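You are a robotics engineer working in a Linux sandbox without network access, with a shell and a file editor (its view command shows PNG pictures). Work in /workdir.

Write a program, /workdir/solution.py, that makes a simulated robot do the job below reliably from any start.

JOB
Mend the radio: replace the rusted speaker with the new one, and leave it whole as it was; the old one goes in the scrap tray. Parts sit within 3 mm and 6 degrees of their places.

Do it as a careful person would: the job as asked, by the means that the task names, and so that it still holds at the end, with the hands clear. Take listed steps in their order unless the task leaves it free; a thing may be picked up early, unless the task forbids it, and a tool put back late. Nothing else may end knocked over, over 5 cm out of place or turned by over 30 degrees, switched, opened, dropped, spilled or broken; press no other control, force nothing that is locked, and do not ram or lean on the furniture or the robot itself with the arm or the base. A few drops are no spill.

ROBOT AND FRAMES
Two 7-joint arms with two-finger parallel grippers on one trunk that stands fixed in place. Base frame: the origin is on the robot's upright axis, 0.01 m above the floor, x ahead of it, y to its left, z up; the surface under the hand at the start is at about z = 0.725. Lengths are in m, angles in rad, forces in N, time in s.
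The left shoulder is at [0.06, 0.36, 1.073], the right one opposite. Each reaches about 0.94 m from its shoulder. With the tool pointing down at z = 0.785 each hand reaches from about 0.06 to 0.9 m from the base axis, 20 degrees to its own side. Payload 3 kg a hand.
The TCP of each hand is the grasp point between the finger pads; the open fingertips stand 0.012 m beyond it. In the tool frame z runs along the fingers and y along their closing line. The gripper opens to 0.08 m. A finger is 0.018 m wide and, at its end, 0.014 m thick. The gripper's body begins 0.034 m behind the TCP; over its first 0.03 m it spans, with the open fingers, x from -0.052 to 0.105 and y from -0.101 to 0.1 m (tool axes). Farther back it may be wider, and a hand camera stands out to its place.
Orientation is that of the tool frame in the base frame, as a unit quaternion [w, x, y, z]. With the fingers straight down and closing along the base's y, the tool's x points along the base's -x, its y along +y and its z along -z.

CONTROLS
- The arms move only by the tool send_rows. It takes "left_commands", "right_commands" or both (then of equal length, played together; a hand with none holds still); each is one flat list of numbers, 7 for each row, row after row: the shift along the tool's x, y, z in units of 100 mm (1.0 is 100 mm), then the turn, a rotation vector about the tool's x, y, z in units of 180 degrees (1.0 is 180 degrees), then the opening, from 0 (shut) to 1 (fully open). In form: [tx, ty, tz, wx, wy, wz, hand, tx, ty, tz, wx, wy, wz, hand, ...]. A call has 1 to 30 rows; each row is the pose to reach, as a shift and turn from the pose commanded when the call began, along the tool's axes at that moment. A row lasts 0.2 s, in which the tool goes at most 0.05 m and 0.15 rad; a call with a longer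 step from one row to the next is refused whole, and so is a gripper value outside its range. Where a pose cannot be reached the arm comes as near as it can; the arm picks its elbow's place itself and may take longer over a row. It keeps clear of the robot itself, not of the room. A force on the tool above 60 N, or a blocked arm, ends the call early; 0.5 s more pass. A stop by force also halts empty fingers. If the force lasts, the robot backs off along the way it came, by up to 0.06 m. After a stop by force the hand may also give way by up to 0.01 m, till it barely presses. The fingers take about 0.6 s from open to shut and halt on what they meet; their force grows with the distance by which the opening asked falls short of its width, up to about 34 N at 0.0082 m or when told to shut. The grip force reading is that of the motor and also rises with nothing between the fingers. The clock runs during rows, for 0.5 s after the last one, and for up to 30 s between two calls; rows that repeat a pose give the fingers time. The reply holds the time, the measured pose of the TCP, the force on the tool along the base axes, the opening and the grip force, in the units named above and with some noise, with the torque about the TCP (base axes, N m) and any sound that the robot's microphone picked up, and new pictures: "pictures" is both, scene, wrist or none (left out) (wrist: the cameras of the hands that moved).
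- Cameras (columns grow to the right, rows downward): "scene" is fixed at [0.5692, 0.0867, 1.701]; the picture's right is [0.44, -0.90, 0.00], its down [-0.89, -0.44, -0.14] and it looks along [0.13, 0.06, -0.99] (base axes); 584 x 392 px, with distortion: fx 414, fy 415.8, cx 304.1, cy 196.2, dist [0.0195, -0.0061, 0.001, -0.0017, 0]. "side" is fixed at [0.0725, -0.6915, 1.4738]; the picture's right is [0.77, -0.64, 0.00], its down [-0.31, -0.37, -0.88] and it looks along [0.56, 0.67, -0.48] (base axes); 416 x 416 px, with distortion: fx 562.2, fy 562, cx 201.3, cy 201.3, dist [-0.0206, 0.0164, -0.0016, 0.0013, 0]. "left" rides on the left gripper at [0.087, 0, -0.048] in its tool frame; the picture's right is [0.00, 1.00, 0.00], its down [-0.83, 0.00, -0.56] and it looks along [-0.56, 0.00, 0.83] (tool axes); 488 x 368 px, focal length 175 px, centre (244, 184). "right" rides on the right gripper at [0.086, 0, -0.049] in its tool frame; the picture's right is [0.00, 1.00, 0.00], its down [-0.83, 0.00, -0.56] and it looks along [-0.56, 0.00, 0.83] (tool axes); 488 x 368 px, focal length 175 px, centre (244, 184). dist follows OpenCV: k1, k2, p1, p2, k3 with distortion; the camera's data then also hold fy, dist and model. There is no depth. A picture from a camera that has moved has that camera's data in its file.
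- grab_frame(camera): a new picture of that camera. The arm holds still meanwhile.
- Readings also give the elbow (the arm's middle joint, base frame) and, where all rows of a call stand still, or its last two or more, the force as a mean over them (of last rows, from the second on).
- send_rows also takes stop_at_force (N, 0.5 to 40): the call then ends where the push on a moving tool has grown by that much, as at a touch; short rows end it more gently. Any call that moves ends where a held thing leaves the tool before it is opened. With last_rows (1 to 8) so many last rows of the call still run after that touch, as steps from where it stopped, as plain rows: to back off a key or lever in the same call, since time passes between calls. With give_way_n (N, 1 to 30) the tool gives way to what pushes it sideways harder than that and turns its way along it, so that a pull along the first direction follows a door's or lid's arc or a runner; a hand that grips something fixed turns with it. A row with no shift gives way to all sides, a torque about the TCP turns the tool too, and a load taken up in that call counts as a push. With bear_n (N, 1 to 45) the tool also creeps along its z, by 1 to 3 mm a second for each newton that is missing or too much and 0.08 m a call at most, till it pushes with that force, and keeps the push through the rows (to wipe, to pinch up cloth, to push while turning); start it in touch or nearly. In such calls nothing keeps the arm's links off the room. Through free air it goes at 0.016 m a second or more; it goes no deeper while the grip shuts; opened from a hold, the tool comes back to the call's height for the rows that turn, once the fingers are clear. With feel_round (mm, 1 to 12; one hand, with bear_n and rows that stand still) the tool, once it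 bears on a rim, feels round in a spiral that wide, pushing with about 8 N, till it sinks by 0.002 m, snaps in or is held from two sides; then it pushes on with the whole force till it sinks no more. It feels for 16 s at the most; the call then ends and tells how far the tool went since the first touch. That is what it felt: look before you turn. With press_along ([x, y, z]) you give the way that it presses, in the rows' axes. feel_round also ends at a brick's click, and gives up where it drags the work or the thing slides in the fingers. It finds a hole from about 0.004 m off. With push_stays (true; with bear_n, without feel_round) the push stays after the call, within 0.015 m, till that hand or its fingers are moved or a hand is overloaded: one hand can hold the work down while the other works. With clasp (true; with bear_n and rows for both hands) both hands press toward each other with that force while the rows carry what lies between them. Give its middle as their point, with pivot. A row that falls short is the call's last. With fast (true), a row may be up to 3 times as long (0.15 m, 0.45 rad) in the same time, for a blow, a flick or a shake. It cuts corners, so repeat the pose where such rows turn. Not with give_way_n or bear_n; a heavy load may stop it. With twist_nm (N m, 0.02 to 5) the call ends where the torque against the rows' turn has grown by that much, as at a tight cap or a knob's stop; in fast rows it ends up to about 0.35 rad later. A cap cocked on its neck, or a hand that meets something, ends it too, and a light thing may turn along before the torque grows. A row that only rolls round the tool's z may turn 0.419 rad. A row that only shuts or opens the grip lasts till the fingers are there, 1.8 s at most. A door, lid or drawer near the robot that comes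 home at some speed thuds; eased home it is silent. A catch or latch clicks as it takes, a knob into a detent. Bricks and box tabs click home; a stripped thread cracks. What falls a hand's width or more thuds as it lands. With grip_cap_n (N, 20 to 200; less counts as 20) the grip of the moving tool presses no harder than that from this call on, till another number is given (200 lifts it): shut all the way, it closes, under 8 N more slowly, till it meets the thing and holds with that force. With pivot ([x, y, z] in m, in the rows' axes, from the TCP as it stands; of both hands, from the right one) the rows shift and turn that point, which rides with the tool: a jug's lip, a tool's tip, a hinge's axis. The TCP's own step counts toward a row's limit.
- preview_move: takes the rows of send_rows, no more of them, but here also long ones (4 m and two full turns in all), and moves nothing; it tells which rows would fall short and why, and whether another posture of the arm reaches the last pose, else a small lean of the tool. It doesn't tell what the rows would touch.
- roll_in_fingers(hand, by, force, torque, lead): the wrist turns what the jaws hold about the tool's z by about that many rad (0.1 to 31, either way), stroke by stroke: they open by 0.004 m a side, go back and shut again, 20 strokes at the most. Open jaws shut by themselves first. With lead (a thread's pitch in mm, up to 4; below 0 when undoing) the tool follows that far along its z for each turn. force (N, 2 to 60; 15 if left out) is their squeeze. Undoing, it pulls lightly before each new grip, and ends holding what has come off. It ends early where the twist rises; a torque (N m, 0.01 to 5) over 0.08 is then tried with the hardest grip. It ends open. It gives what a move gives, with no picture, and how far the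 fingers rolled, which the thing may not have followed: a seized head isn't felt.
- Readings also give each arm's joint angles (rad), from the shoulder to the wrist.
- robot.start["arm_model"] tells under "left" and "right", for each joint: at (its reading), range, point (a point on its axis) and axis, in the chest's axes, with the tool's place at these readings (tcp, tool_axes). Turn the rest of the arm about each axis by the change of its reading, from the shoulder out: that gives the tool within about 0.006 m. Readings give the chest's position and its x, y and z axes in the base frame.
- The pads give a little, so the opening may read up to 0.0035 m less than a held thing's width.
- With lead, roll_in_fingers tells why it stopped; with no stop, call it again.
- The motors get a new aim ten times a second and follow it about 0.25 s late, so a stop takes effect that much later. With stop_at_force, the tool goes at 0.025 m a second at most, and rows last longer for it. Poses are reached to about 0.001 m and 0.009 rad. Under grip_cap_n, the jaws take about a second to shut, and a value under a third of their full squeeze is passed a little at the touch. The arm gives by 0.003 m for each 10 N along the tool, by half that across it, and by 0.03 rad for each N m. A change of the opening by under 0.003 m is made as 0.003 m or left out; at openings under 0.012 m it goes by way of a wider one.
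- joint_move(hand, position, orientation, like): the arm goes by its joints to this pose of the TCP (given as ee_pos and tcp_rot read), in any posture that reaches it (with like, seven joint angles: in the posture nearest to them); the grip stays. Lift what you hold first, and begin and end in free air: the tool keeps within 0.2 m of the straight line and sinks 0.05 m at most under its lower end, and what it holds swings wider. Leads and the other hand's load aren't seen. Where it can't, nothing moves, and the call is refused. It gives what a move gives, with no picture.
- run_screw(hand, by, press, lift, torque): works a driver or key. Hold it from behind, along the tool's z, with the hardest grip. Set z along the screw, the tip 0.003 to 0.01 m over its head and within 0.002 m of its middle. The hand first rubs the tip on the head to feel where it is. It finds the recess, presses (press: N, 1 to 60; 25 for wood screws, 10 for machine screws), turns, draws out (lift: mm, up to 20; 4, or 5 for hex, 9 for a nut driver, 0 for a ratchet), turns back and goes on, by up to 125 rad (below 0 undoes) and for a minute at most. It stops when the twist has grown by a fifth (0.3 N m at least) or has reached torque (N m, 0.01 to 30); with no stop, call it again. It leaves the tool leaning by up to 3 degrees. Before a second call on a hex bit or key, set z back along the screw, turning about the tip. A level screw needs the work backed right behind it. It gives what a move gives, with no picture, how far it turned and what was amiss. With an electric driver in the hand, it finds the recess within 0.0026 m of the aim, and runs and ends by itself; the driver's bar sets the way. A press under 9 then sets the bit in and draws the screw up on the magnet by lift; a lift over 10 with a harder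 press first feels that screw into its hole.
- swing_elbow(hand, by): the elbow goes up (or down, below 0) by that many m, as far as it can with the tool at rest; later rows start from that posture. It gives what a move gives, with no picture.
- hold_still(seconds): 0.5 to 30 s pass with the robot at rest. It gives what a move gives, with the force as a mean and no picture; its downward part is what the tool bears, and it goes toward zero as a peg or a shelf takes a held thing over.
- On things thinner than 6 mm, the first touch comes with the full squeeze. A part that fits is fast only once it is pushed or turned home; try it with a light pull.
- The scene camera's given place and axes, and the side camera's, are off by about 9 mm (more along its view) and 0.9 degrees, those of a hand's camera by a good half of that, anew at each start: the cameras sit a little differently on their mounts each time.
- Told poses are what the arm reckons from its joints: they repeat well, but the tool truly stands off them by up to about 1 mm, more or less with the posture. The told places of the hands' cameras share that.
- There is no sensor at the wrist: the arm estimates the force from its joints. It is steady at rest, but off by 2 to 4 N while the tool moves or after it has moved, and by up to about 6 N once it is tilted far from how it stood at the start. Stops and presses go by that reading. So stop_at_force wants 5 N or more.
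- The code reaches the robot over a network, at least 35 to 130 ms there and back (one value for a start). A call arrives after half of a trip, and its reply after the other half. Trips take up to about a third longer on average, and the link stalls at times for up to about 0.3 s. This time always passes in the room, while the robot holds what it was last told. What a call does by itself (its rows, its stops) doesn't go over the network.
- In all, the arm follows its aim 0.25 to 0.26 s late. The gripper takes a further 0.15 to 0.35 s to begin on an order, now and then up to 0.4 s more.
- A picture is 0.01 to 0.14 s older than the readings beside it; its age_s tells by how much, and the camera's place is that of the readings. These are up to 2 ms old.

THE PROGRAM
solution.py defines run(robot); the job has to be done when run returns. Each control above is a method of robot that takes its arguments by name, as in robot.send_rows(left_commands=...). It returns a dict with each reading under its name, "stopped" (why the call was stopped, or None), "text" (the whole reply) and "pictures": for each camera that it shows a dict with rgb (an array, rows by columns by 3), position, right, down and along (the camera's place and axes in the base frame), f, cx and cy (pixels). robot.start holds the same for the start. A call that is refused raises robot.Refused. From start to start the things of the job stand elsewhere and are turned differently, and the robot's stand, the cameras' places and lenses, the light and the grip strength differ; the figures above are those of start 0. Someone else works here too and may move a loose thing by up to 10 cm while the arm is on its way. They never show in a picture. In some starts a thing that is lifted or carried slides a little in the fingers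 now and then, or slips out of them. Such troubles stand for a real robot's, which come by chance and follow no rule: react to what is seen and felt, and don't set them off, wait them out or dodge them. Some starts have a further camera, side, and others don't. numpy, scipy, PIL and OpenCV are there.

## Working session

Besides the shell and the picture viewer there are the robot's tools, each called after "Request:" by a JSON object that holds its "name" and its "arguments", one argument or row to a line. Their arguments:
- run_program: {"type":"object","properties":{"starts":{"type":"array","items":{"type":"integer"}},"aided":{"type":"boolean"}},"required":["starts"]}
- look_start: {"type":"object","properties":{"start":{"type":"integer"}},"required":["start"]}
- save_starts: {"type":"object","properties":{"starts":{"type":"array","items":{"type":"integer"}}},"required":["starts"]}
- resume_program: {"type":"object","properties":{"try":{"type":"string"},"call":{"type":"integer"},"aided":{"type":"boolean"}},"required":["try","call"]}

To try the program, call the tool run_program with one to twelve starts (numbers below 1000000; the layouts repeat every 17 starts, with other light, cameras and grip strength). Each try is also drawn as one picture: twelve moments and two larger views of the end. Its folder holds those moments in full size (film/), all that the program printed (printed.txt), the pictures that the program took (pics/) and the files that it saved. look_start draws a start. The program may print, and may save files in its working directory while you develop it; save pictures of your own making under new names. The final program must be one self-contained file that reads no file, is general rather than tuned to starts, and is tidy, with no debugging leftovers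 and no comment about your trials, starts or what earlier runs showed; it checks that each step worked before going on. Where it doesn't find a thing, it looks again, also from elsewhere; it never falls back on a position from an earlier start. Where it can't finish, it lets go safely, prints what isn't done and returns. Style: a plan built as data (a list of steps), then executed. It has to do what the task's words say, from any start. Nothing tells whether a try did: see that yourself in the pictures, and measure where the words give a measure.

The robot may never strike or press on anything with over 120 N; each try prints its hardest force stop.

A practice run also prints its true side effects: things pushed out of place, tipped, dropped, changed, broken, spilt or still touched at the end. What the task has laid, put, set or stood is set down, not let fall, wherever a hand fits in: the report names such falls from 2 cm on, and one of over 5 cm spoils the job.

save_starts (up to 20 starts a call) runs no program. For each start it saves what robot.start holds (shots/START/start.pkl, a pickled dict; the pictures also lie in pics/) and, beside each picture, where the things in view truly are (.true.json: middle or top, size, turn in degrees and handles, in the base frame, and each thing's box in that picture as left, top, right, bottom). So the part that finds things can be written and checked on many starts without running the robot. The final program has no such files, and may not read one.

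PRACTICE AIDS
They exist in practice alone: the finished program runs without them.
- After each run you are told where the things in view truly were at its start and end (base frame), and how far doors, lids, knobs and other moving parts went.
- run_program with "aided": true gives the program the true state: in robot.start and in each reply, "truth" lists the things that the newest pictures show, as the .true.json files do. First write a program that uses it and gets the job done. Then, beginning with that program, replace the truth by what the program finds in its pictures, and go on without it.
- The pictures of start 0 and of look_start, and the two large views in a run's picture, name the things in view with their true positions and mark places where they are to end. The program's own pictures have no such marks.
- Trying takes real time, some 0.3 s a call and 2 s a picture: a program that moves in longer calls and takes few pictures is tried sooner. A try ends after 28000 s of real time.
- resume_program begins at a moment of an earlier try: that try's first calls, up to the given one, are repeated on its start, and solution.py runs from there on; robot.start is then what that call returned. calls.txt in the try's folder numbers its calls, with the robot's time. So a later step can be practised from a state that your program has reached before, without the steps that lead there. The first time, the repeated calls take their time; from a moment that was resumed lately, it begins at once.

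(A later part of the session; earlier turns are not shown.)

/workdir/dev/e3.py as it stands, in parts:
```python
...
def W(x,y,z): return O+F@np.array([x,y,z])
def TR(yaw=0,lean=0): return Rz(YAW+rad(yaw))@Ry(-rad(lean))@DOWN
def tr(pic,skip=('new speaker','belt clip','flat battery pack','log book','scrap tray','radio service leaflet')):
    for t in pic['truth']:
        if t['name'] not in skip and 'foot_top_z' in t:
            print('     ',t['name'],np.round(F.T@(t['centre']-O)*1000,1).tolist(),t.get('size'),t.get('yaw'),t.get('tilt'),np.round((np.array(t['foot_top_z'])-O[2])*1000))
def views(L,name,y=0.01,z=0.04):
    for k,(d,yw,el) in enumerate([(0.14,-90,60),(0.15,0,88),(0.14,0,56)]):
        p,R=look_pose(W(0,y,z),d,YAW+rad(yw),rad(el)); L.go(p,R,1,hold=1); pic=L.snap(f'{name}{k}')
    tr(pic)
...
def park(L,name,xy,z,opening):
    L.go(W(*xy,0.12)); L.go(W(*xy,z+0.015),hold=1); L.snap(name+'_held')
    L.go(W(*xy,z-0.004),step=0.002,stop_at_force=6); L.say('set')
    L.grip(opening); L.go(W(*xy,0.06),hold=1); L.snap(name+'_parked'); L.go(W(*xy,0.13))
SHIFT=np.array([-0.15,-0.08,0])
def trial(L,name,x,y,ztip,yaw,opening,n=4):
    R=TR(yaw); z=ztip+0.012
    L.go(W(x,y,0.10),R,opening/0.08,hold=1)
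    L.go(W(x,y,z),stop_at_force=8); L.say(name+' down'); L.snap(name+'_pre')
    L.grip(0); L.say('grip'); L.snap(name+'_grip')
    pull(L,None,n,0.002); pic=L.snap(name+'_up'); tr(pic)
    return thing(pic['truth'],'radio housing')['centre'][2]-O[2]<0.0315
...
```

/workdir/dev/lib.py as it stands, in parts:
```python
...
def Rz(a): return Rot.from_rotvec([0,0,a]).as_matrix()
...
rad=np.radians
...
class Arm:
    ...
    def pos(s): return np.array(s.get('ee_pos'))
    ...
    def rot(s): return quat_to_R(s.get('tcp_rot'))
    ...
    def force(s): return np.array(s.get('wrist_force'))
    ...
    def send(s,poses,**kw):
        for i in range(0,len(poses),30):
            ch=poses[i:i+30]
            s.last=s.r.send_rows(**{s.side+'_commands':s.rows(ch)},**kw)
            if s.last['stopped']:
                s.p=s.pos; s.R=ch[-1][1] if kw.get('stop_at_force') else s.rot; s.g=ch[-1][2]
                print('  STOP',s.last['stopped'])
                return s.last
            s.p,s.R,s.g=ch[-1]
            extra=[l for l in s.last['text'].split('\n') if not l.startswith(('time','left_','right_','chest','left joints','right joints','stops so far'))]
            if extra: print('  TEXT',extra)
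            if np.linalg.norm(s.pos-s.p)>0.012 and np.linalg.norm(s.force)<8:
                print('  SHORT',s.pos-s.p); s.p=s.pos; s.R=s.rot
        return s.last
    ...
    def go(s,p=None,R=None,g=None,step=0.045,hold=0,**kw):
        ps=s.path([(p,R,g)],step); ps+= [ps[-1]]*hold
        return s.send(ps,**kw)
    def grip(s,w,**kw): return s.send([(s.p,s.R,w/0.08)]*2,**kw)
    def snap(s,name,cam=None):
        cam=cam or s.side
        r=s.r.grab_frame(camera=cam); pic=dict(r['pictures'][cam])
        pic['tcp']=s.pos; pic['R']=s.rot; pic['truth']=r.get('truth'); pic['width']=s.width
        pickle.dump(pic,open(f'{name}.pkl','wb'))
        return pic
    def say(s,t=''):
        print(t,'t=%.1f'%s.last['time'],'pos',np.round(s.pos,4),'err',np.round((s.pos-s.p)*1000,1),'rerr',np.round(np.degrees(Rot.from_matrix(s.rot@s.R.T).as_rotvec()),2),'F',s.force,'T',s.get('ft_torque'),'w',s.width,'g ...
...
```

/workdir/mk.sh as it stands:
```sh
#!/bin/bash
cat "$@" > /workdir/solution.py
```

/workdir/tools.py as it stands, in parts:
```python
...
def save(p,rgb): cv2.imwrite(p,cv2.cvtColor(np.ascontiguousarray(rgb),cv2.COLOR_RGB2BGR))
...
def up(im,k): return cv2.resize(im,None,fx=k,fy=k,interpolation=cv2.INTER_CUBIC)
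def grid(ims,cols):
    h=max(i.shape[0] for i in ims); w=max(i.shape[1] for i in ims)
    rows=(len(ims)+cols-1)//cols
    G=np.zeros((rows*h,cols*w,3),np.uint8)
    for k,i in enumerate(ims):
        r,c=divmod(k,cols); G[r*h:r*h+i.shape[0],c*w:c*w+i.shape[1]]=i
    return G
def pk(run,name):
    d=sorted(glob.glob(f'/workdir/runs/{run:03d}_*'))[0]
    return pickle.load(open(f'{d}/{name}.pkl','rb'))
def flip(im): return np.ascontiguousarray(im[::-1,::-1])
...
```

View /workdir/tmp/a.png

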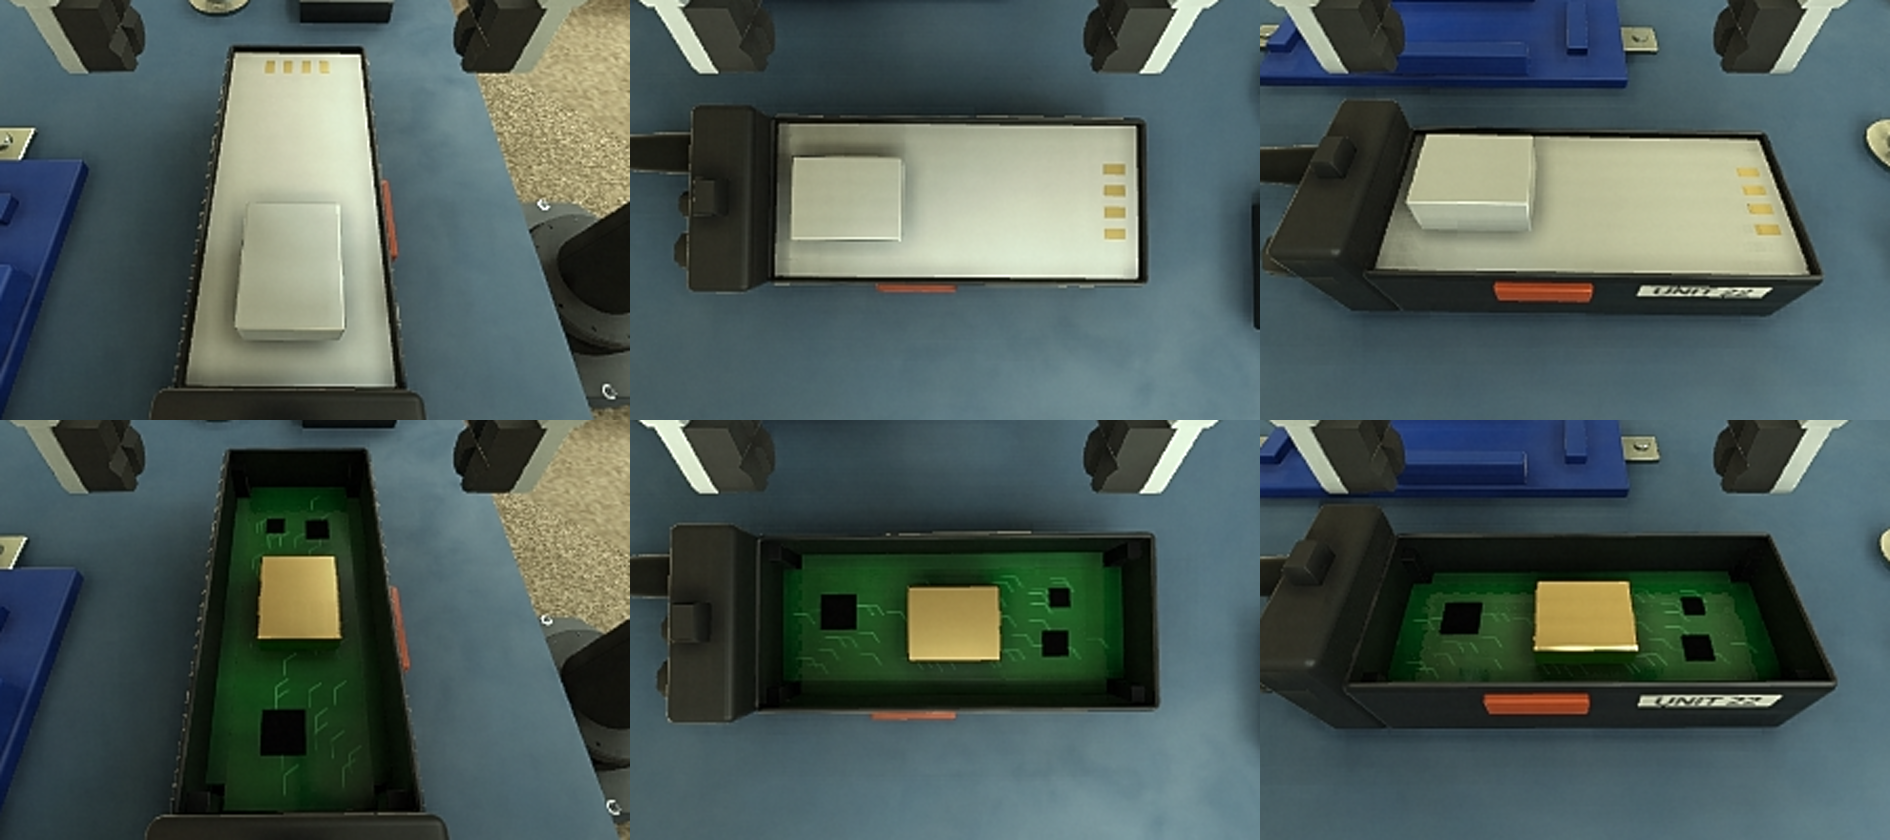

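Request:
{"name": "resume_program", "arguments": {
  "try": "014_start5",
  "call": 134,
  "aided": true
}}

```text
start 5: the program ran to its end; ended at 179 s after 10 calls; force stops 0; side effects: mend case was pushed out of place; mend shield is still touched; picture: runs/015_start5/film.png
truly, at the start (base frame, m): new speaker middle [0.68, -0.02, 0.74], turned -125.0 degrees; radio chassis middle [0.784, 0.223, 0.783], turned -93.0 degrees; flat battery pack middle [0.783, 0.198, 0.785], turned -93.0 degrees; belt clip middle [0.785, 0.258, 0.799], turned -93.0 degrees; scrap tray top [0.693, 0.447, 0.737], turned -93.0 degrees; scrap tray middle [0.693, 0.447, 0.744], turned -93.0 degrees; radio housing middle [0.785, 0.276, 0.771], turned -93.0 degrees; log book middle [0.588, -0.259, 0.742], turned -89.0 degrees
truly, at the end (base frame, m): new speaker middle [0.68, -0.02, 0.74], turned -125.0 degrees; circuit board middle [0.636, 0.152, 0.756], turned -92.0 degrees; shield can middle [0.636, 0.152, 0.766], turned -92.0 degrees; radio chassis middle [0.626, 0.604, 0.743], turned -93.0 degrees; flat battery pack middle [0.597, -0.033, 0.742], turned -93.0 degrees; belt clip middle [0.782, 0.548, 0.739], turned -92.0 degrees; scrap tray top [0.693, 0.447, 0.737], turned -93.0 degrees; radio housing middle [0.637, 0.204, 0.763], turned -92.0 degrees; log book middle [0.588, -0.259, 0.742], turned -89.0 degrees; scrap tray middle [0.693, 0.447, 0.744], turned -93.0 degrees; radio service leaflet middle [0.976, 0.146, 0.861], turned -81.0 degrees; yellow t-shirt middle [0.771, -0.396, 0.738], its own corners (two of the hem, then the upper outer ends) [[0.994, -0.127, 0.735], [0.972, -0.624, 0.735], [0.631, -0.758, 0.736], [0.932, -0.106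, 0.736]], the middle of its top edge [0.901, -0.49, 0.739], 61% lying open
can down t=174.4 pos [0.6356 0.1512 0.7658] err [ 0.   0.5 -0.2] rerr [0.35 0.11 0.08] F [ 0.9 -0.7  0.7] T [0.23, 0.03, 0.17] w 0.05 gf 0.0
grip t=175.9 pos [0.6356 0.1512 0.7659] err [ 0.   0.5 -0.1] rerr [0.35 0.11 0.08] F [ 1.  -0.6  0.5] T [0.26, 0.06, 0.18] w 0.034 gf 23.3
   pull 0 dz -0.1 FL [ 0.7 -0.7 -0.6] FR [1.1, 0.5, 2.2] w 0.034
   pull 1 dz 0.2 FL [ 0.8 -0.6  0.2] FR [1.1, 0.5, 2.2] w 0.034
   pull 2 dz -0.3 FL [ 0.3 -0.5 -0.5] FR [1.1, 0.5, 2.1] w 0.034
   pull 3 dz -0.2 FL [-0.8 -0.6 -0.2] FR [1.1, 0.6, 2.1] w 0.034
      circuit board [0.4, 1.4, 23.0] [0.136, 0.057, 0.011] -92.0 0 [17. 28.]
      shield can [0.4, 1.4, 33.0] [0.035, 0.028, 0.011] -92.0 0 [27. 38.]
      radio chassis [-30.1, 452.4, 10.0] [0.137, 0.058, 0.02] -93.0 0 [ 0. 20.]
      radio housing [-1.0, 53.4, 30.0] [0.25, 0.067, 0.059] -92.0 0 [ 0. 59.]
```

```bash
cd /workdir; tail -1 runs/015*/calls.txt
cat > dev/e3g.py <<'E'
def run(robot):
    global O
    L=Arm(robot,'left'); Rr=Arm(robot,'right'); O=O+F@(SHIFT+[0.005,0.002,0])
    L.go(L.p+[0,0,0.05]); park(L,'can',(-0.05,0.23),0.033-0.019,0.05)
    views(L,'D',z=0.025)
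    if not trial(L,'pcb',0,0.0,0.0205,0,0.046): return
    L.go(L.p+[0,0,0.05],step=0.01); park(L,'pcb',(0.06,0.57),0.0325-0.017,0.046)
    views(L,'E',z=0.025,y=-0.01)
E
sed -i "s/skip=('new speaker',/skip=('radio chassis','new speaker',/" dev/e3.py
./mk.sh dev/lib.py dev/e3.py dev/e3g.py
```

```text
144 179.3 s grab_frame
```

Request:
{"name": "resume_program", "arguments": {
  "try": "015_start5",
  "call": 144,
  "aided": true
}}

```text
start 5: the program ran to its end; ended at 230 s after 40 calls; force stops 0; side effects: mend case was pushed out of place; picture: runs/016_start5/film.png
truly, at the start (base frame, m): new speaker middle [0.68, -0.02, 0.74], turned -125.0 degrees; radio chassis middle [0.784, 0.223, 0.783], turned -93.0 degrees; flat battery pack middle [0.783, 0.198, 0.785], turned -93.0 degrees; belt clip middle [0.785, 0.258, 0.799], turned -93.0 degrees; scrap tray top [0.693, 0.447, 0.737], turned -93.0 degrees; scrap tray middle [0.693, 0.447, 0.744], turned -93.0 degrees; radio housing middle [0.785, 0.276, 0.771], turned -93.0 degrees; log book middle [0.588, -0.259, 0.742], turned -89.0 degrees
truly, at the end (base frame, m): new speaker middle [0.68, -0.02, 0.74], turned -125.0 degrees; speaker retainer middle [0.635, 0.121, 0.745], turned -92.0 degrees; circuit board middle [0.724, 0.719, 0.738], turned -92.0 degrees; shield can middle [0.597, 0.384, 0.739], turned -92.0 degrees; radio chassis middle [0.626, 0.604, 0.743], turned -93.0 degrees; flat battery pack middle [0.597, -0.033, 0.742], turned -93.0 degrees; belt clip middle [0.782, 0.548, 0.739], turned -92.0 degrees; rusted speaker middle [0.635, 0.121, 0.743], turned -92.0 degrees; scrap tray top [0.693, 0.447, 0.737], turned -93.0 degrees; radio housing middle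 [0.637, 0.205, 0.763], turned -92.0 degrees; log book middle [0.588, -0.259, 0.742], turned -89.0 degrees; scrap tray middle [0.693, 0.447, 0.744], turned -93.0 degrees; radio service leaflet middle [0.976, 0.146, 0.861], turned -81.0 degrees; yellow t-shirt middle [0.771, -0.396, 0.738], its own corners (two of the hem, then the upper outer ends) [[0.994, -0.127, 0.735], [0.972, -0.624, 0.735], [0.631, -0.758, 0.736], [0.932, -0.106, 0.736]], the middle of its top edge [0.901, -0.49, 0.739], 61% lying open
  STOP stopped in row 10 (left hand): the force on the tool changed by as much as was asked; the commanded pose now lies on the row's line, as far along as the tool got
set t=186.2 pos [0.5979 0.3829 0.747 ] err [0. 0. 0.] rerr [-0.23 -0.22 -0.23] F [ 0.3 -0.5  0.7] T [0.06, 0.12, 0.14] w 0.034 gf 23.1
      circuit board [0.4, 0.4, 23.0] [0.136, 0.057, 0.011] -92.0 0 [17. 28.]
      shield can [-49.1, 230.4, 6.0] [0.035, 0.028, 0.011] -92.0 0 [ 0. 11.]
      radio housing [-1.0, 52.4, 30.0] [0.25, 0.067, 0.059] -92.0 0 [ 0. 59.]
pcb down t=202.4 pos [0.6343 0.1523 0.7674] err [-1.3  0.6  1.9] rerr [-0.46 -0.22 -0.15] F [-0.1  0.7  1.3] T [-0.05, 0.12, -0.01] w 0.0459 gf 0.0
grip t=203.9 pos [0.6343 0.1524 0.7674] err [-1.3  0.7  1.9] rerr [-0.46 -0.22 -0.15] F [-0.2  0.6  1.6] T [-0.07, 0.08, -0.02] w 0.0275 gf 23.1
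   pull 0 dz 0.9 FL [-0.1  0.4  0.6] FR [1.1, 1.0, 1.7] w 0.0275
   pull 1 dz 1.0 FL [ 0.4 -0.5  0.1] FR [1.2, 1.0, 1.8] w 0.0275
   pull 2 dz 1.1 FL [ 0.5 -0.1 -0.3] FR [1.2, 1.0, 1.8] w 0.0275
   pull 3 dz 1.3 FL [ 0.5 -0.4  0.7] FR [1.3, 1.0, 1.8] w 0.0275
      circuit board [0.3, 1.4, 30.0] [0.136, 0.057, 0.011] -92.0 0 [25. 35.]
      shield can [-49.1, 230.4, 6.0] [0.035, 0.028, 0.011] -92.0 0 [ 0. 11.]
      radio housing [-1.0, 53.4, 30.0] [0.25, 0.067, 0.059] -92.0 0 [ 0. 59.]
  STOP stopped in row 9 (left hand): the force on the tool changed by as much as was asked; the commanded pose now lies on the row's line, as far along as the tool got
set t=217.4 pos [0.7223 0.7184 0.7503] err [0. 0. 0.] rerr [-0.46 -0.22 -0.15] F [-0.3 -0.1  0.9] T [-0.05, 0.0, 0.19] w 0.0275 gf 22.8
      speaker retainer [0.8, -30.7, 12.0] [0.041, 0.041, 0.01] -92.0 0 [ 7. 17.]
      circuit board [62.6, 570.8, 5.0] [0.136, 0.057, 0.011] -92.0 0 [ 0. 11.]
      shield can [-49.1, 230.4, 6.0] [0.035, 0.028, 0.011] -92.0 0 [ 0. 11.]
      rusted speaker [0.8, -30.7, 10.0] [0.041, 0.041, 0.013] -92.0 0 [ 3. 16.]
      radio housing [-1.0, 53.4, 30.0] [0.25, 0.067, 0.059] -92.0 0 [ 0. 59.]
```

```bash
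cd /workdir; tail -1 runs/016*/calls.txt; python3 -c "
from tools import *
g=lambda im:(255*(im/255.)**0.65).astype(np.uint8)
save('tmp/a.png',grid([up(g(flip(pk(r,k)['rgb'])[y:y+180,100:400]),2.1) for r,k,y in [(16,'D2',100),(16,'pcb_pre',60),(16,'pcb_held',60),(16,'E0',100),(16,'E1',100),(16,'E2',100)]],3))"
cat > dev/e3g.py <<'E'
def run(robot):
    global O
    L=Arm(robot,'left'); Rr=Arm(robot,'right'); O=O+F@(SHIFT+[0.005,0.002,0])
    if not trial(L,'ring',0,-0.031,0.0105,0,0.042): return
    L.go(L.p+[0,0,0.06],step=0.01); park(L,'ring',(0.12,0.22),0.0225-0.007,0.042)
    views(L,'G',z=0.025,y=-0.01)
    if not trial(L,'spk',0,-0.031,0.009,0,0.036): return
    L.go(L.p+[0,0,0.06],step=0.01); park(L,'spk',(0.045,0.30),0.021-0.003+0.004,0.036)
    views(L,'H',z=0.025,y=-0.01)
E
sed -i "s/skip=('radio chassis',/skip=('radio chassis','circuit board','shield can',/" dev/e3.py
./mk.sh dev/lib.py dev/e3.py dev/e3g.py
```

```text
184 229.6 s grab_frame
```

View /workdir/tmp/a.png

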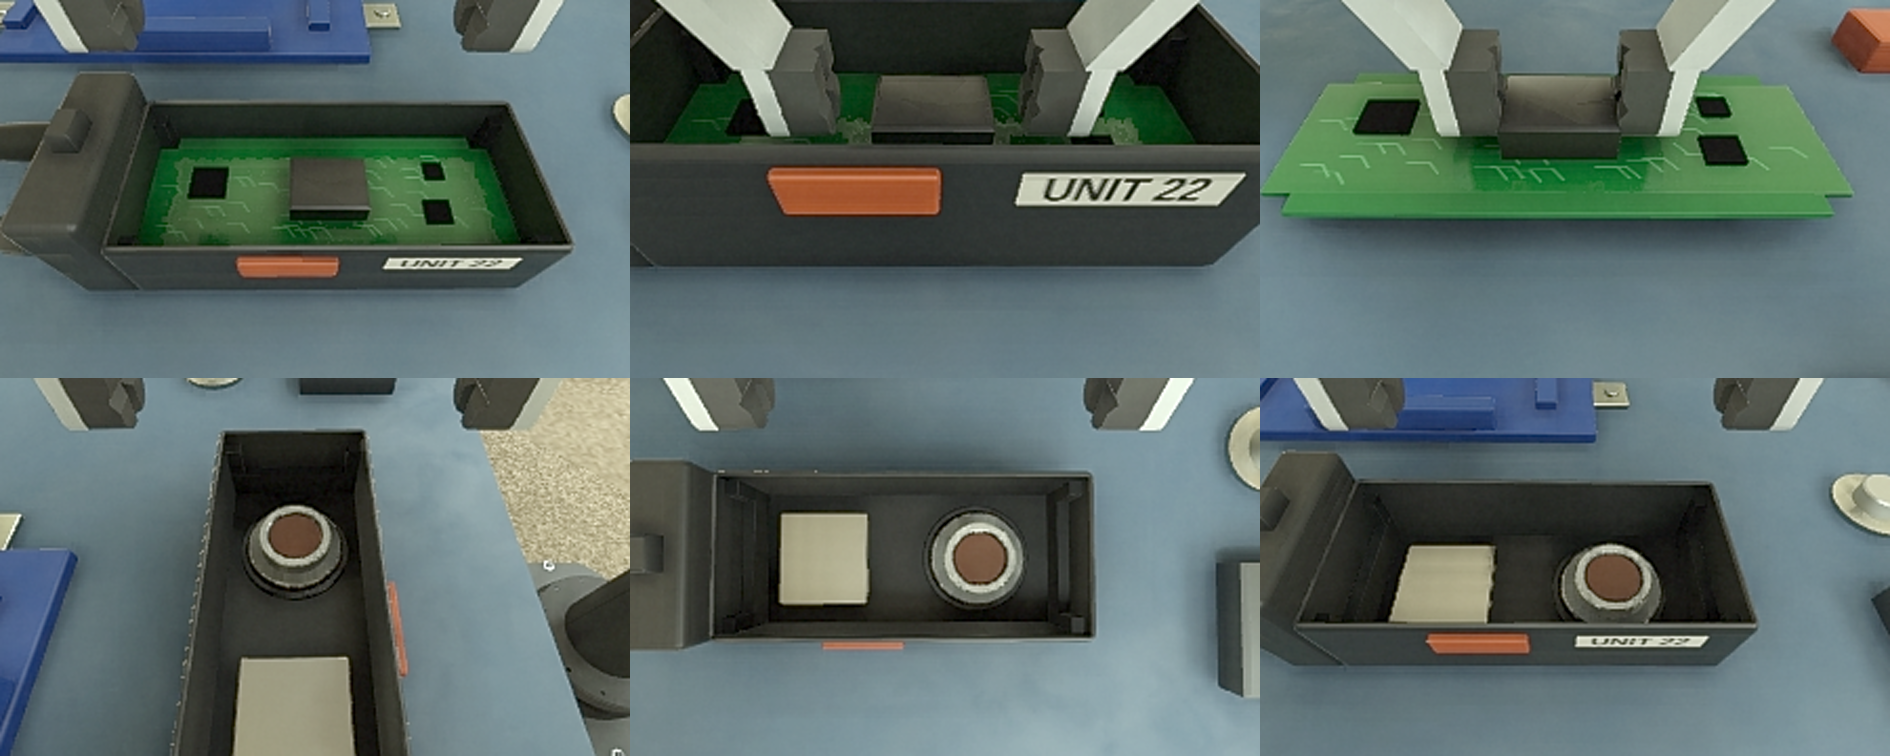

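Request:
{"name": "resume_program", "arguments": {
  "try": "016_start5",
  "call": 184,
  "aided": true
}}

```text
start 5: the program ran to its end; ended at 290 s after 50 calls; force stops 0; side effects: mend case was pushed out of place; picture: runs/017_start5/film.png
truly, at the start (base frame, m): new speaker middle [0.68, -0.02, 0.74], turned -125.0 degrees; radio chassis middle [0.784, 0.223, 0.783], turned -93.0 degrees; flat battery pack middle [0.783, 0.198, 0.785], turned -93.0 degrees; belt clip middle [0.785, 0.258, 0.799], turned -93.0 degrees; scrap tray top [0.693, 0.447, 0.737], turned -93.0 degrees; scrap tray middle [0.693, 0.447, 0.744], turned -93.0 degrees; radio housing middle [0.785, 0.276, 0.771], turned -93.0 degrees; log book middle [0.588, -0.259, 0.742], turned -89.0 degrees
truly, at the end (base frame, m): new speaker middle [0.68, -0.02, 0.74], turned -125.0 degrees; speaker retainer middle [0.695, 0.449, 0.742], turned -92.0 degrees; circuit board middle [0.724, 0.719, 0.738], turned -92.0 degrees; shield can middle [0.597, 0.384, 0.739], turned -92.0 degrees; radio chassis middle [0.626, 0.604, 0.743], turned -93.0 degrees; flat battery pack middle [0.597, -0.033, 0.742], turned -93.0 degrees; belt clip middle [0.782, 0.548, 0.739], turned -92.0 degrees; rusted speaker middle [0.634, 0.12, 0.743], turned -92.0 degrees; scrap tray top [0.693, 0.447, 0.737], turned -93.0 degrees; radio housing middle [0.637, 0.204, 0.763], turned -93.0 degrees; log book middle [0.588, -0.259, 0.742], turned -89.0 degrees; scrap tray middle [0.693, 0.447, 0.744], turned -93.0 degrees; radio service leaflet middle [0.976, 0.146, 0.861], turned -81.0 degrees; yellow t-shirt middle [0.771, -0.396, 0.738], its own corners (two of the hem, then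 the upper outer ends) [[0.994, -0.127, 0.735], [0.972, -0.624, 0.735], [0.631, -0.758, 0.736], [0.932, -0.106, 0.736]], the middle of its top edge [0.901, -0.49, 0.739], 61% lying open
  STOP stopped in row 2 (left hand): the force on the tool changed by as much as was asked; the commanded pose now lies on the row's line, as far along as the tool got
ring down t=234.4 pos [0.635  0.1207 0.7621] err [0. 0. 0.] rerr [ 0.11 -0.   -0.04] F [ 0.2 -0.1  1. ] T [0.01, 0.05, -0.01] w 0.0422 gf 0.1
grip t=236.1 pos [0.6339 0.1203 0.7625] err [-1.1 -0.4  0.4] rerr [ 0.11 -0.12 -0.04] F [0.7 0.2 0.7] T [-0.01, 0.13, -0.04] w 0.0 gf 18.5
   pull 0 dz 0.1 FL [0.5 0.6 0.1] FR [0.4, 1.7, 0.9] w 0.0
   pull 1 dz 0.1 FL [-0.1  0.7  0.5] FR [0.5, 1.7, 0.9] w 0.0
   pull 2 dz 0.0 FL [-0.6  0.4 -0.1] FR [0.4, 1.7, 0.9] w 0.0
   pull 3 dz 0.3 FL [-0.3  0.4 -0.7] FR [0.4, 1.7, 0.9] w 0.0
      speaker retainer [-0.2, -30.7, 12.0] [0.041, 0.041, 0.01] -93.0 0 [ 7. 17.]
      rusted speaker [-0.2, -30.7, 10.0] [0.041, 0.041, 0.013] -93.0 0 [ 3. 16.]
      radio housing [-1.0, 53.4, 30.0] [0.25, 0.067, 0.059] -93.0 0 [ 0. 59.]
set t=248.7 pos [0.7654 0.3657 0.7455] err [-0.1 -0.3  1. ] rerr [ 0.11 -0.12 -0.04] F [ 0.4 -1.4  1.2] T [0.19, -0.06, 0.13] w 0.0 gf 18.3
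      speaker retainer [-0.2, -30.7, 12.0] [0.041, 0.041, 0.01] -93.0 0 [ 7. 17.]
      rusted speaker [-0.2, -30.7, 10.0] [0.041, 0.041, 0.013] -93.0 0 [ 3. 16.]
      radio housing [-1.0, 53.4, 30.0] [0.25, 0.067, 0.059] -93.0 0 [ 0. 59.]
spk down t=265.8 pos [0.6336 0.121  0.7546] err [-0.6  0.3  0.6] rerr [ 0.23 -0.01 -0.04] F [1.1 0.7 3.2] T [0.13, 0.15, 0.23] w 0.036 gf 0.0
grip t=267.3 pos [0.6327 0.1205 0.754 ] err [-1.5 -0.2  0. ] rerr [ 0.11 -0.   -0.04] F [ 0.8 -0.1  1.9] T [0.17, 0.19, 0.27] w 0.0296 gf 22.4
   pull 0 dz 0.0 FL [0.3 0.2 0.8] FR [1.6, 1.9, 1.6] w 0.0296
   pull 1 dz 0.3 FL [-0.3 -0.4  1. ] FR [1.6, 1.8, 1.7] w 0.0296
   pull 2 dz 0.4 FL [ 0.4 -0.3  0.4] FR [1.6, 1.9, 1.7] w 0.0296
   pull 3 dz 0.3 FL [-0.2 -0.3  0.2] FR [1.6, 1.9, 1.7] w 0.0296
      speaker retainer [-0.2, -30.7, 20.0] [0.041, 0.041, 0.01] -92.0 0 [15. 25.]
      rusted speaker [-0.2, -31.7, 10.0] [0.041, 0.041, 0.013] -92.0 0 [ 3. 16.]
      radio housing [-1.0, 52.4, 30.0] [0.25, 0.067, 0.059] -93.0 0 [ 0. 59.]
set t=278.6 pos [0.6938 0.4487 0.7517] err [-0.4 -0.6  0.7] rerr [ 0.11 -0.   -0.04] F [ 0.7 -0.2  1.2] T [0.07, 0.05, 0.05] w 0.0296 gf 22.7
      rusted speaker [-0.2, -31.7, 10.0] [0.041, 0.041, 0.013] -92.0 0 [ 3. 16.]
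      radio housing [-1.0, 52.4, 30.0] [0.25, 0.067, 0.059] -93.0 0 [ 0. 59.]
```

```bash
cd /workdir; sed -n 158,170p runs/016*/calls.txt | tr '\n' ';'
cat >> dev/e3.py <<'E'
def settle(A,p,R,n=5,tol=0.00015,verbose=False):
    for k in range(n):
        e=p-A.pos; er=Rot.from_matrix(R@A.rot.T).as_rotvec()
        if verbose: print('    e',np.round(e*1000,1),np.round(np.degrees(er),2))
        if np.linalg.norm(e[:2])<tol and abs(er[2])<0.002: break
        A.go(A.p+e*[1,1,0.5],Rot.from_rotvec(er).as_matrix()@A.R)
def probe(L,up,offs,depth,name='p'):
    p0=L.pos; R0=L.rot
    L.go(p0+[0,0,up+0.004],step=0.005)
    for k,(dx,dy,da) in enumerate(offs):
        q=p0+F@[dx/1000,dy/1000,up+0.001]; R=Rz(rad(da))@R0
        L.go(q+[0,0,0.002],R); L.go(q,R); settle(L,q,R,verbose=k<3)
        a=F.T@(L.pos-p0)*1000
        r=L.go(L.p-[0,0,depth+0.001],step=0.001,stop_at_force=8)
        print((dx,dy,da),'at',np.round(a,1),'end',np.round(F.T@(L.pos-p0)*1000,1),'yaw %.2f'%np.degrees(Rot.from_matrix(L.rot@R0.T).as_rotvec()[2]),'F',L.force,'BLOCKED' if r['stopped'] else 'in')
        L.go(L.p+[0,0,q[2]+0.003-L.pos[2]],step=0.004)
E
sed -i "s/print('  STOP',s.last\['stopped'\])/print('  STOP',s.last['stopped']) if 'as much as was asked;' not in s.last['stopped'] else 0/" dev/lib.py
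cat > dev/e3h.py <<'E'
def run(robot):
    L=Arm(robot,'left')
    probe(L,0.022,[(0,0,0),(0.5,0,0),(-0.5,0,0),(1,0,0),(-1,0,0),(1.5,0,0),(-1.5,0,0),(0,-0.5,0),(0,-1,0),(0,-1.5,0),(2,0,0),(-2,0,0)],0.007)
    tr(L.snap('x'))
E
./mk.sh dev/lib.py dev/e3.py dev/e3h.py
```

```text
158 198.1 s send_rows;159 198.1 s grab_frame;160 199.1 s send_rows;161 202.4 s send_rows;162 202.5 s grab_frame;163 203.9 s send_rows;164 203.9 s grab_frame;165 204.7 s send_rows;166 205.5 s send_rows;167 206.3 s send_rows;168 207.1 s send_rows;169 207.2 s grab_frame;170 208.9 s send_rows;
```

Request:
{"name": "resume_program", "arguments": {
  "try": "016_start5",
  "call": 164,
  "aided": true
}}

```text
start 5: the program ran to its end; ended at 311 s after 107 calls; force stops 0; side effects: mend case was pushed out of place; mend board is still touched; picture: runs/018_start5/film.png
truly, at the start (base frame, m): new speaker middle [0.68, -0.02, 0.74], turned -125.0 degrees; radio chassis middle [0.784, 0.223, 0.783], turned -93.0 degrees; flat battery pack middle [0.783, 0.198, 0.785], turned -93.0 degrees; belt clip middle [0.785, 0.258, 0.799], turned -93.0 degrees; scrap tray top [0.693, 0.447, 0.737], turned -93.0 degrees; scrap tray middle [0.693, 0.447, 0.744], turned -93.0 degrees; radio housing middle [0.785, 0.276, 0.771], turned -93.0 degrees; log book middle [0.588, -0.259, 0.742], turned -89.0 degrees
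truly, at the end (base frame, m): new speaker middle [0.68, -0.02, 0.74], turned -125.0 degrees; speaker retainer middle [0.636, 0.121, 0.745], turned -93.0 degrees; circuit board middle [0.634, 0.152, 0.782], turned -93.0 degrees; shield can middle [0.597, 0.384, 0.739], turned -92.0 degrees; radio chassis middle [0.626, 0.604, 0.743], turned -93.0 degrees; flat battery pack middle [0.597, -0.033, 0.742], turned -93.0 degrees; belt clip middle [0.782, 0.548, 0.739], turned -92.0 degrees; rusted speaker middle [0.636, 0.121, 0.743], turned -93.0 degrees; scrap tray top [0.693, 0.447, 0.737], turned -93.0 degrees; radio housing middle [0.639, 0.205, 0.763], turned -93.0 degrees; log book middle [0.588, -0.259, 0.742], turned -89.0 degrees; scrap tray middle [0.693, 0.447, 0.744], turned -93.0 degrees; radio service leaflet middle [0.976, 0.146, 0.861], turned -81.0 degrees; yellow t-shirt middle [0.771, -0.396, 0.738], its own corners (two of the hem, then the upper outer ends) [[0.994, -0.127, 0.735], [0.972, -0.624, 0.735], [0.631, -0.758, 0.736], [0.932, -0.106, 0.736]], the middle of its top edge [0.901, -0.49, 0.739], 61% lying open
    e [0.  0.3 0.1] [0. 0. 0.]
    e [0.  0.3 0.1] [0. 0. 0.]
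    e [0.  0.3 0. ] [0. 0. 0.]
    e [0.  0.3 0. ] [0. 0. 0.]
    e [-0.4 -1.1  0.3] [0. 0. 0.]
(0, 0, 0) at [-0.2 -0.3 22.7] end [-0.2 -0.4 14.9] yaw 0.00 F [-0.9  0.6  0. ] in
    e [0.5 0.2 0.6] [0. 0. 0.]
    e [-0.6 -0.1  0.8] [-0.   -0.11  0.  ]
    e [ 0.7  0.5 -0.3] [0. 0. 0.]
    e [-0.3 -0.  -0.1] [-0.   -0.11  0.  ]
    e [-0.3  0.1 -0.2] [0. 0. 0.]
(0.5, 0, 0) at [ 0.8 -0.1 23.2] end [ 1.2 -0.  15. ] yaw 0.00 F [-0.1  0.6  1.2] in
    e [-0.2  0.6  0.7] [0. 0. 0.]
    e [-0.2  0.6  0.6] [0. 0. 0.]
    e [ 0.2 -0.6 -0.5] [0. 0. 0.]
    e [ 0.3 -0.6 -0.4] [0. 0. 0.]
    e [-0.1  0.4 -0.1] [-0.   -0.11  0.  ]
(-0.5, 0, 0) at [-0.4 -0.4 22.9] end [ 0.  -0.4 14.3] yaw 0.00 F [-0.4 -0.8  1.1] in
(1, 0, 0) at [ 1.6  0.3 22.9] end [ 1.3  0.5 14.9] yaw 0.00 F [-0.6 -0.7 -0.2] in
(-1, 0, 0) at [-1.7 -0.1 22.6] end [-1.4  0.  21. ] yaw -0.12 F [0.  0.3 2.1] BLOCKED
(1.5, 0, 0) at [ 2.2  0.9 23. ] end [ 2.   0.9 15.1] yaw -0.12 F [-0.4  0.   0.2] in
(-1.5, 0, 0) at [-1.3 -0.2 22.6] end [-1.3 -0.3 21.1] yaw -0.12 F [0.6 0.3 0.7] BLOCKED
(0, -0.5, 0) at [ 0.4 -1.1 22.9] end [ 0.4 -1.  15. ] yaw -0.12 F [ 0.  -0.2  1.8] in
(0, -1, 0) at [ 0.1 -1.  22.9] end [ 0.1 -1.2 15. ] yaw -0.11 F [ 0.6  0.1 -0.9] in
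(0, -1.5, 0) at [ 0.  -2.4 22.6] end [ 0.7 -2.3 18.3] yaw -0.23 F [-0.5 -0.9  7.8] in
(2, 0, 0) at [ 2.2 -0.2 22.5] end [ 2.5  0.3 15.1] yaw -0.11 F [ 0.3 -0.4  0.1] in
(-2, 0, 0) at [-2.6 -0.2 23. ] end [-2.3 -0.5 19.9] yaw -0.00 F [-0.2 -1.6  0.8] BLOCKED
      speaker retainer [-143.2, -108.6, 12.0] [0.041, 0.041, 0.01] -93.0 0 [ 7. 17.]
      rusted speaker [-143.2, -108.6, 10.0] [0.041, 0.041, 0.013] -93.0 0 [ 3. 16.]
      radio housing [-144.0, -24.6, 30.0] [0.25, 0.067, 0.059] -93.0 0 [ 0. 59.]
```

```bash
cd /workdir; cat >> dev/e3.py <<'E'
def push(A,n,d=0.001):
    for k in range(n):
        A.go(A.p-[0,0,d]); print('   push',k,'z %.1f'%((A.pos-O)[2]*1000),'F',A.force)
        if 'click' in A.last['text'] or A.force[2]>40: break
E
cat > dev/e3h.py <<'E'
def run(robot):
    global O
    L=Arm(robot,'left'); Rr=Arm(robot,'right'); O=O+F@(SHIFT+[0.0035,0.001,0])
    Rr.go(Rr.p+[0,0,0.06],step=0.01); Rr.go([0.5,-0.3,1.0])
    p0=np.array([0.6363,0.2316,0.802]); R0=L.R
    for dx,dy in [(1,0),(-1,0),(0,1),(0,-1),(2,0),(-2,0),(0,2),(0,-2),(0,0)]:
        q=p0+F@[dx/1000,dy/1000,0.009]; L.go(q); settle(L,q,R0,n=3,tol=0.0004); L.snap(f'clip{dx}{dy}')
        a=F.T@(L.pos-p0)*1000
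        r=L.go(L.p-[0,0,0.007],step=0.001,stop_at_force=6)
        print((dx,dy),np.round(a,1),np.round(F.T@(L.pos-p0)*1000,1),L.force,bool(r['stopped']))
        if dx or dy: L.go(L.p+[0,0,q[2]-L.pos[2]+0.001])
    push(L,14,0.0015)
    print([t for t in L.snap('x')['truth'] if t['name'] in('belt clip','radio chassis')])
E
sed -i 's/A.go(A.p+e\*\[1,1,0.5\]/A.go(A.p+e*[.6,.6,0.3]/' dev/e3.py
./mk.sh dev/lib.py dev/e3.py dev/e3h.py
```

```text
(no output)
```

Request:
{"name": "resume_program", "arguments": {
  "try": "008_start5",
  "call": 40,
  "aided": true
}}

```text
start 5: the program ran to its end; ended at 116 s after 75 calls; force stops 0; side effects: mend case was pushed out of place; mend clip is still touched; picture: runs/019_start5/film.png
truly, at the start (base frame, m): new speaker middle [0.68, -0.02, 0.74], turned -125.0 degrees; radio chassis middle [0.784, 0.223, 0.783], turned -93.0 degrees; flat battery pack middle [0.783, 0.198, 0.785], turned -93.0 degrees; belt clip middle [0.785, 0.258, 0.799], turned -93.0 degrees; scrap tray top [0.693, 0.447, 0.737], turned -93.0 degrees; scrap tray middle [0.693, 0.447, 0.744], turned -93.0 degrees; radio housing middle [0.785, 0.276, 0.771], turned -93.0 degrees; log book middle [0.588, -0.259, 0.742], turned -89.0 degrees
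truly, at the end (base frame, m): new speaker middle [0.68, -0.02, 0.74], turned -125.0 degrees; radio chassis middle [0.634, 0.15, 0.775], turned -93.0 degrees; flat battery pack middle [0.633, 0.125, 0.776], turned -93.0 degrees; belt clip middle [0.636, 0.185, 0.791], turned -93.0 degrees; scrap tray top [0.693, 0.447, 0.737], turned -93.0 degrees; radio housing middle [0.635, 0.203, 0.763], turned -93.0 degrees; scrap tray middle [0.693, 0.447, 0.744], turned -93.0 degrees; log book middle [0.588, -0.259, 0.742], turned -89.0 degrees; radio service leaflet middle [0.976, 0.146, 0.861], turned -81.0 degrees; yellow t-shirt middle [0.771, -0.396, 0.738], its own corners (two of the hem, then the upper outer ends) [[0.994, -0.127, 0.735], [0.972, -0.624, 0.735], [0.631, -0.758, 0.736], [0.932, -0.106, 0.736]], the middle of its top edge [0.901, -0.49, 0.739], 61% lying open
  SHORT [-0.0026 -0.0002 -0.0208]
(1, 0) [ 1.3 -0.4  8.6] [ 1.  -0.1  1.9] [ 0.8 -1.4  0.6] False
(-1, 0) [-1.1  0.6  8.5] [-1.2 -0.7  1.3] [ 1.1 -0.3  1.9] False
(0, 1) [-0.3  1.1  8.5] [-0.5  0.4  4.7] [-0.6  0.1  1.3] True
(0, -1) [ 0.2 -0.7  8.9] [ 0.2 -0.4  4.6] [-0.7  0.   1.1] True
(2, 0) [ 2.1 -0.7  8.9] [1.4 0.4 6.2] [-0.5 -0.1  2.6] True
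(-2, 0) [-2.  -0.7  9.2] [-1.6 -0.5  5.7] [ 0.8 -0.4 -0.1] True
(0, 2) [-0.2  2.   9.1] [0.1 1.6 6.5] [ 0.2 -0.5  2. ] True
(0, -2) [ 0.3 -2.3  8.8] [ 0.6 -1.7  6.1] [0.1 0.3 0.9] True
(0, 0) [ 0.3 -1.   8.9] [0.4 0.  1.7] [-0.6 -0.7  3.7] False
   push 0 z 70.2 F [-0.6 -0.7  4.2]
   push 1 z 70.1 F [-1.8 -0.7  8.1]
   push 2 z 70.0 F [-2.7 -0.8 10.6]
  TEXT ['heard: snap']
   push 3 z 68.9 F [-4.2 -0.3 12.6]
   push 4 z 68.9 F [-4.2 -0.7 14.7]
   push 5 z 68.9 F [-5.7 -0.6 19.4]
   push 6 z 68.9 F [-6.6 -0.6 21.8]
   push 7 z 68.9 F [-8.4 -0.6 26.1]
   push 8 z 68.8 F [-9.1 -0.4 28.7]
   push 9 z 68.7 F [-8.7  0.3 32.7]
   push 10 z 68.7 F [-7.7 -1.4 34.5]
   push 11 z 68.7 F [-9.3 -1.5 39. ]
   push 12 z 68.7 F [-10.1  -1.4  41.3]
[{'name': 'radio chassis', 'centre': [0.634, 0.15, 0.775], 'size': [0.137, 0.058, 0.02], 'yaw': -93.0, 'tilt': 0, 'foot_top_z': [0.765, 0.785]}, {'name': 'belt clip', 'centre': [0.636, 0.185, 0.791], 'size': [0.112, 0.026, 0.012], 'yaw': -93.0, 'tilt': 0, 'foot_top_z': [0.785, 0.797]}]
```

```bash
cd /workdir; sed -n 112,122p runs/014*/calls.txt | tr '\n' ';'; cat > dev/e3h.py <<'E'
def run(robot):
    global O
    L=Arm(robot,'left'); Rr=Arm(robot,'right'); O=O+F@(SHIFT+[0.0045,0.001,0])
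    L.go(L.p-[0,0,0.008],step=0.001,stop_at_force=6); L.say('down')
    print([t for t in L.snap('x')['truth'] if t['name'] in('radio chassis',)])
    L.grip(0.04); L.go(L.p+[0,0,0.04])
    print([t for t in L.snap('x')['truth'] if t['name'] in('radio chassis',)])
    views(L,'U',z=0.03)
    L.go(W(0,-0.005,0.07),TR(-90,0),0); L.go(W(0,-0.005,0.045),step=0.002,stop_at_force=5); L.say('touch')
    push(L,14,0.0015)
    L.go(L.p+[0,0,0.05]); views(L,'V',z=0.03)
    print([t for t in L.snap('x')['truth'] if t['name'] in('radio chassis','flat battery pack')])
    b=np.array([0.597,-0.033,0.742])
    L.go(b+[0,0,0.1],TR(-90,0),1); L.go(b+[0,0,0.012],stop_at_force=8); L.snap('b_pre'); L.grip(0); L.go(b+[0,0,0.08]); 
    q=W(0,-0.025,0.076); L.go(q); settle(L,q,L.R,n=3,tol=0.0004); L.snap('b_over')
    L.go(L.p-[0,0,0.022],step=0.001,stop_at_force=6); L.say('down'); L.snap('b_in')
    push(L,14,0.0015)
    print([t for t in L.snap('x')['truth'] if t['name'] in('radio chassis','flat battery pack')])
E
./mk.sh dev/lib.py dev/e3.py dev/e3h.py
```

```text
112 140.8 s send_rows;113 141.6 s send_rows;114 142.3 s send_rows;115 142.4 s grab_frame;116 144.0 s send_rows;117 145.0 s send_rows;118 147.6 s send_rows;119 147.7 s grab_frame;120 148.6 s send_rows;121 152.2 s send_rows;122 154.1 s send_rows;
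```

Request:
{"name": "resume_program", "arguments": {
  "try": "014_start5",
  "call": 119,
  "aided": true
}}

```text
start 5: the program ran to its end; ended at 215 s after 62 calls; force stops 0; side effects: mend case was pushed out of place; mend battery is still touched; picture: runs/020_start5/film.png
truly, at the start (base frame, m): new speaker middle [0.68, -0.02, 0.74], turned -125.0 degrees; radio chassis middle [0.784, 0.223, 0.783], turned -93.0 degrees; flat battery pack middle [0.783, 0.198, 0.785], turned -93.0 degrees; belt clip middle [0.785, 0.258, 0.799], turned -93.0 degrees; scrap tray top [0.693, 0.447, 0.737], turned -93.0 degrees; scrap tray middle [0.693, 0.447, 0.744], turned -93.0 degrees; radio housing middle [0.785, 0.276, 0.771], turned -93.0 degrees; log book middle [0.588, -0.259, 0.742], turned -89.0 degrees
truly, at the end (base frame, m): new speaker middle [0.68, -0.02, 0.74], turned -125.0 degrees; radio chassis middle [0.637, 0.149, 0.774], turned -93.0 degrees; flat battery pack middle [0.636, 0.125, 0.776], turned -93.0 degrees; belt clip middle [0.782, 0.548, 0.739], turned -92.0 degrees; scrap tray top [0.693, 0.447, 0.737], turned -93.0 degrees; radio housing middle [0.638, 0.203, 0.763], turned -93.0 degrees; log book middle [0.588, -0.259, 0.742], turned -89.0 degrees; scrap tray middle [0.693, 0.447, 0.744], turned -93.0 degrees; radio service leaflet middle [0.976, 0.146, 0.861], turned -81.0 degrees; yellow t-shirt middle [0.771, -0.396, 0.738], its own corners (two of the hem, then the upper outer ends) [[0.994, -0.127, 0.735], [0.972, -0.624, 0.735], [0.631, -0.758, 0.736], [0.932, -0.106, 0.736]], the middle of its top edge [0.901, -0.49, 0.739], 61% lying open
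  0.1961 0.7911] err [0.4 0.5 0.8] rerr [-0.49  0.03  0.08] F [-1.1 -0.5  3. ] T [-0.04, -0.01, 0.05] w 0.0282 gf 23.5
[{'name': 'radio chassis', 'centre': [0.637, 0.15, 0.777], 'size': [0.137, 0.058, 0.02], 'yaw': -93.0, 'tilt': 2, 'foot_top_z': [0.765, 0.789]}]
[{'name': 'radio chassis', 'centre': [0.636, 0.151, 0.776], 'size': [0.137, 0.058, 0.02], 'yaw': -92.0, 'tilt': 0, 'foot_top_z': [0.766, 0.786]}]
      radio housing [-0.5, 53.4, 30.0] [0.25, 0.067, 0.059] -92.0 0 [ 0. 59.]
touch t=166.1 pos [0.6345 0.1458 0.7806] err [0. 0. 0.] rerr [-0.24 -0.08  0.17] F [ 0.2 -0.4  1.4] T [0.13, -0.14, -0.02] w 0.0 gf 17.8
   push 0 z 47.4 F [-1.   0.4  5.4]
   push 1 z 47.4 F [-2.3  0.8  7.6]
   push 2 z 47.3 F [-3.   1.2  9.9]
   push 3 z 47.2 F [-4.9  2.  13.9]
   push 4 z 47.2 F [-5.9  2.3 16.4]
  TEXT ['heard: snap']
   push 5 z 46.5 F [-5.9  3.  18. ]
   push 6 z 46.5 F [-7.4  3.5 20.6]
   push 7 z 46.5 F [-5.   3.3 23.3]
   push 8 z 46.5 F [-6.1  3.6 25.6]
   push 9 z 46.4 F [-7.7  4.5 30. ]
   push 10 z 46.4 F [-8.6  4.9 32.2]
   push 11 z 46.3 F [-10.3   5.6  36.3]
   push 12 z 46.3 F [-11.4   5.9  38.6]
   push 13 z 46.3 F [-13.    6.8  42.9]
      radio housing [1.6, 52.4, 30.0] [0.25, 0.067, 0.059] -92.0 0 [ 0. 59.]
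[{'name': 'radio chassis', 'centre': [0.638, 0.15, 0.775], 'size': [0.137, 0.058, 0.02], 'yaw': -92.0, 'tilt': 0, 'foot_top_z': [0.765, 0.784]}, {'name': 'flat battery pack', 'centre': [0.597, -0.033, 0.742], 'size': [0.087, 0.057, 0.017], 'yaw': -93.0, 'tilt': 0, 'foot_top_z': [0.733, 0.75]}]
down t=203.6 pos [0.6345 0.1255 0.79  ] err [0. 0. 0.] rerr [-0.16  0.    0.03] F [-0.4 -0.2  1.1] T [0.05, 0.07, 0.0] w 0.0571 gf 23.1
   push 0 z 56.9 F [ 0.9 -1.5  1.6]
   push 1 z 56.6 F [-0.8 -0.2  5.7]
  TEXT ['heard: snap']
   push 2 z 55.8 F [0.6 0.5 6.4]
   push 3 z 55.8 F [-2.4  0.7 10.7]
   push 4 z 55.8 F [-3.4  1.1 12.8]
   push 5 z 55.8 F [-2.7  2.4 16.7]
   push 6 z 55.8 F [-1.5  1.  17.8]
   push 7 z 55.8 F [-3.3  1.8 22.4]
   push 8 z 55.8 F [-4.   2.1 24.5]
   push 9 z 55.8 F [-5.7  3.  28.6]
   push 10 z 55.8 F [-6.3  3.3 30.5]
   push 11 z 55.6 F [-8.   4.2 34.9]
   push 12 z 55.6 F [-8.7  4.4 36.6]
   push 13 z 55.6 F [-10.8   5.4  41.5]
[{'name': 'radio chassis', 'centre': [0.637, 0.149, 0.774], 'size': [0.137, 0.058, 0.02], 'yaw': -93.0, 'tilt': 0, 'foot_top_z': [0.765, 0.784]}, {'name': 'flat battery pack', 'centre': [0.636, 0.125, 0.776], 'size': [0.087, 0.057, 0.017], 'yaw': -93.0, 'tilt': 0, 'foot_top_z': [0.768, 0.785]}]
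```

```bash
cd /workdir; tail -1 runs/017*/calls.txt; cat > dev/e3h.py <<'E'
def run(robot):
    global O
    L=Arm(robot,'left'); O=O+F@(SHIFT+[0.005,0.001,0])
    print({k:v for k,v in robot.grab_frame(camera='left').items() if k not in('pictures','truth')}.keys())
    L.go(W(0,-0.031,0.09),TR(0),0.032/0.08,hold=1); L.go(W(0,-0.031,0.0215),stop_at_force=8); L.say('down'); L.grip(0); L.say('grip')
    probe(L,0.008,[(0,0,0),(1,0,0),(-1,0,0),(0,1,0),(0,-1,0),(2,0,0),(-2,0,0),(3,0,0)],0.009)
    L.go(L.p+[0,0,0.05],step=0.01); L.snap('spk_over'); park(L,'spk',(-0.04,0.3),0.0185,0.036)
    views(L,'H',z=0.025,y=-0.01)
    O0=O.copy()
    for nm,c in [('I',W(-0.04,0.3,0)),('J',np.array([0.695,0.449,0.737])),('K',np.array([0.68,-0.02,0.733]))]:
        O=c; views(L,nm,y=0,z=0.012)
E
sed -i 's/verbose=k<3/n=3,tol=0.0004/' dev/e3.py; ./mk.sh dev/lib.py dev/e3.py dev/e3h.py
```

```text
234 290.0 s grab_frame
```

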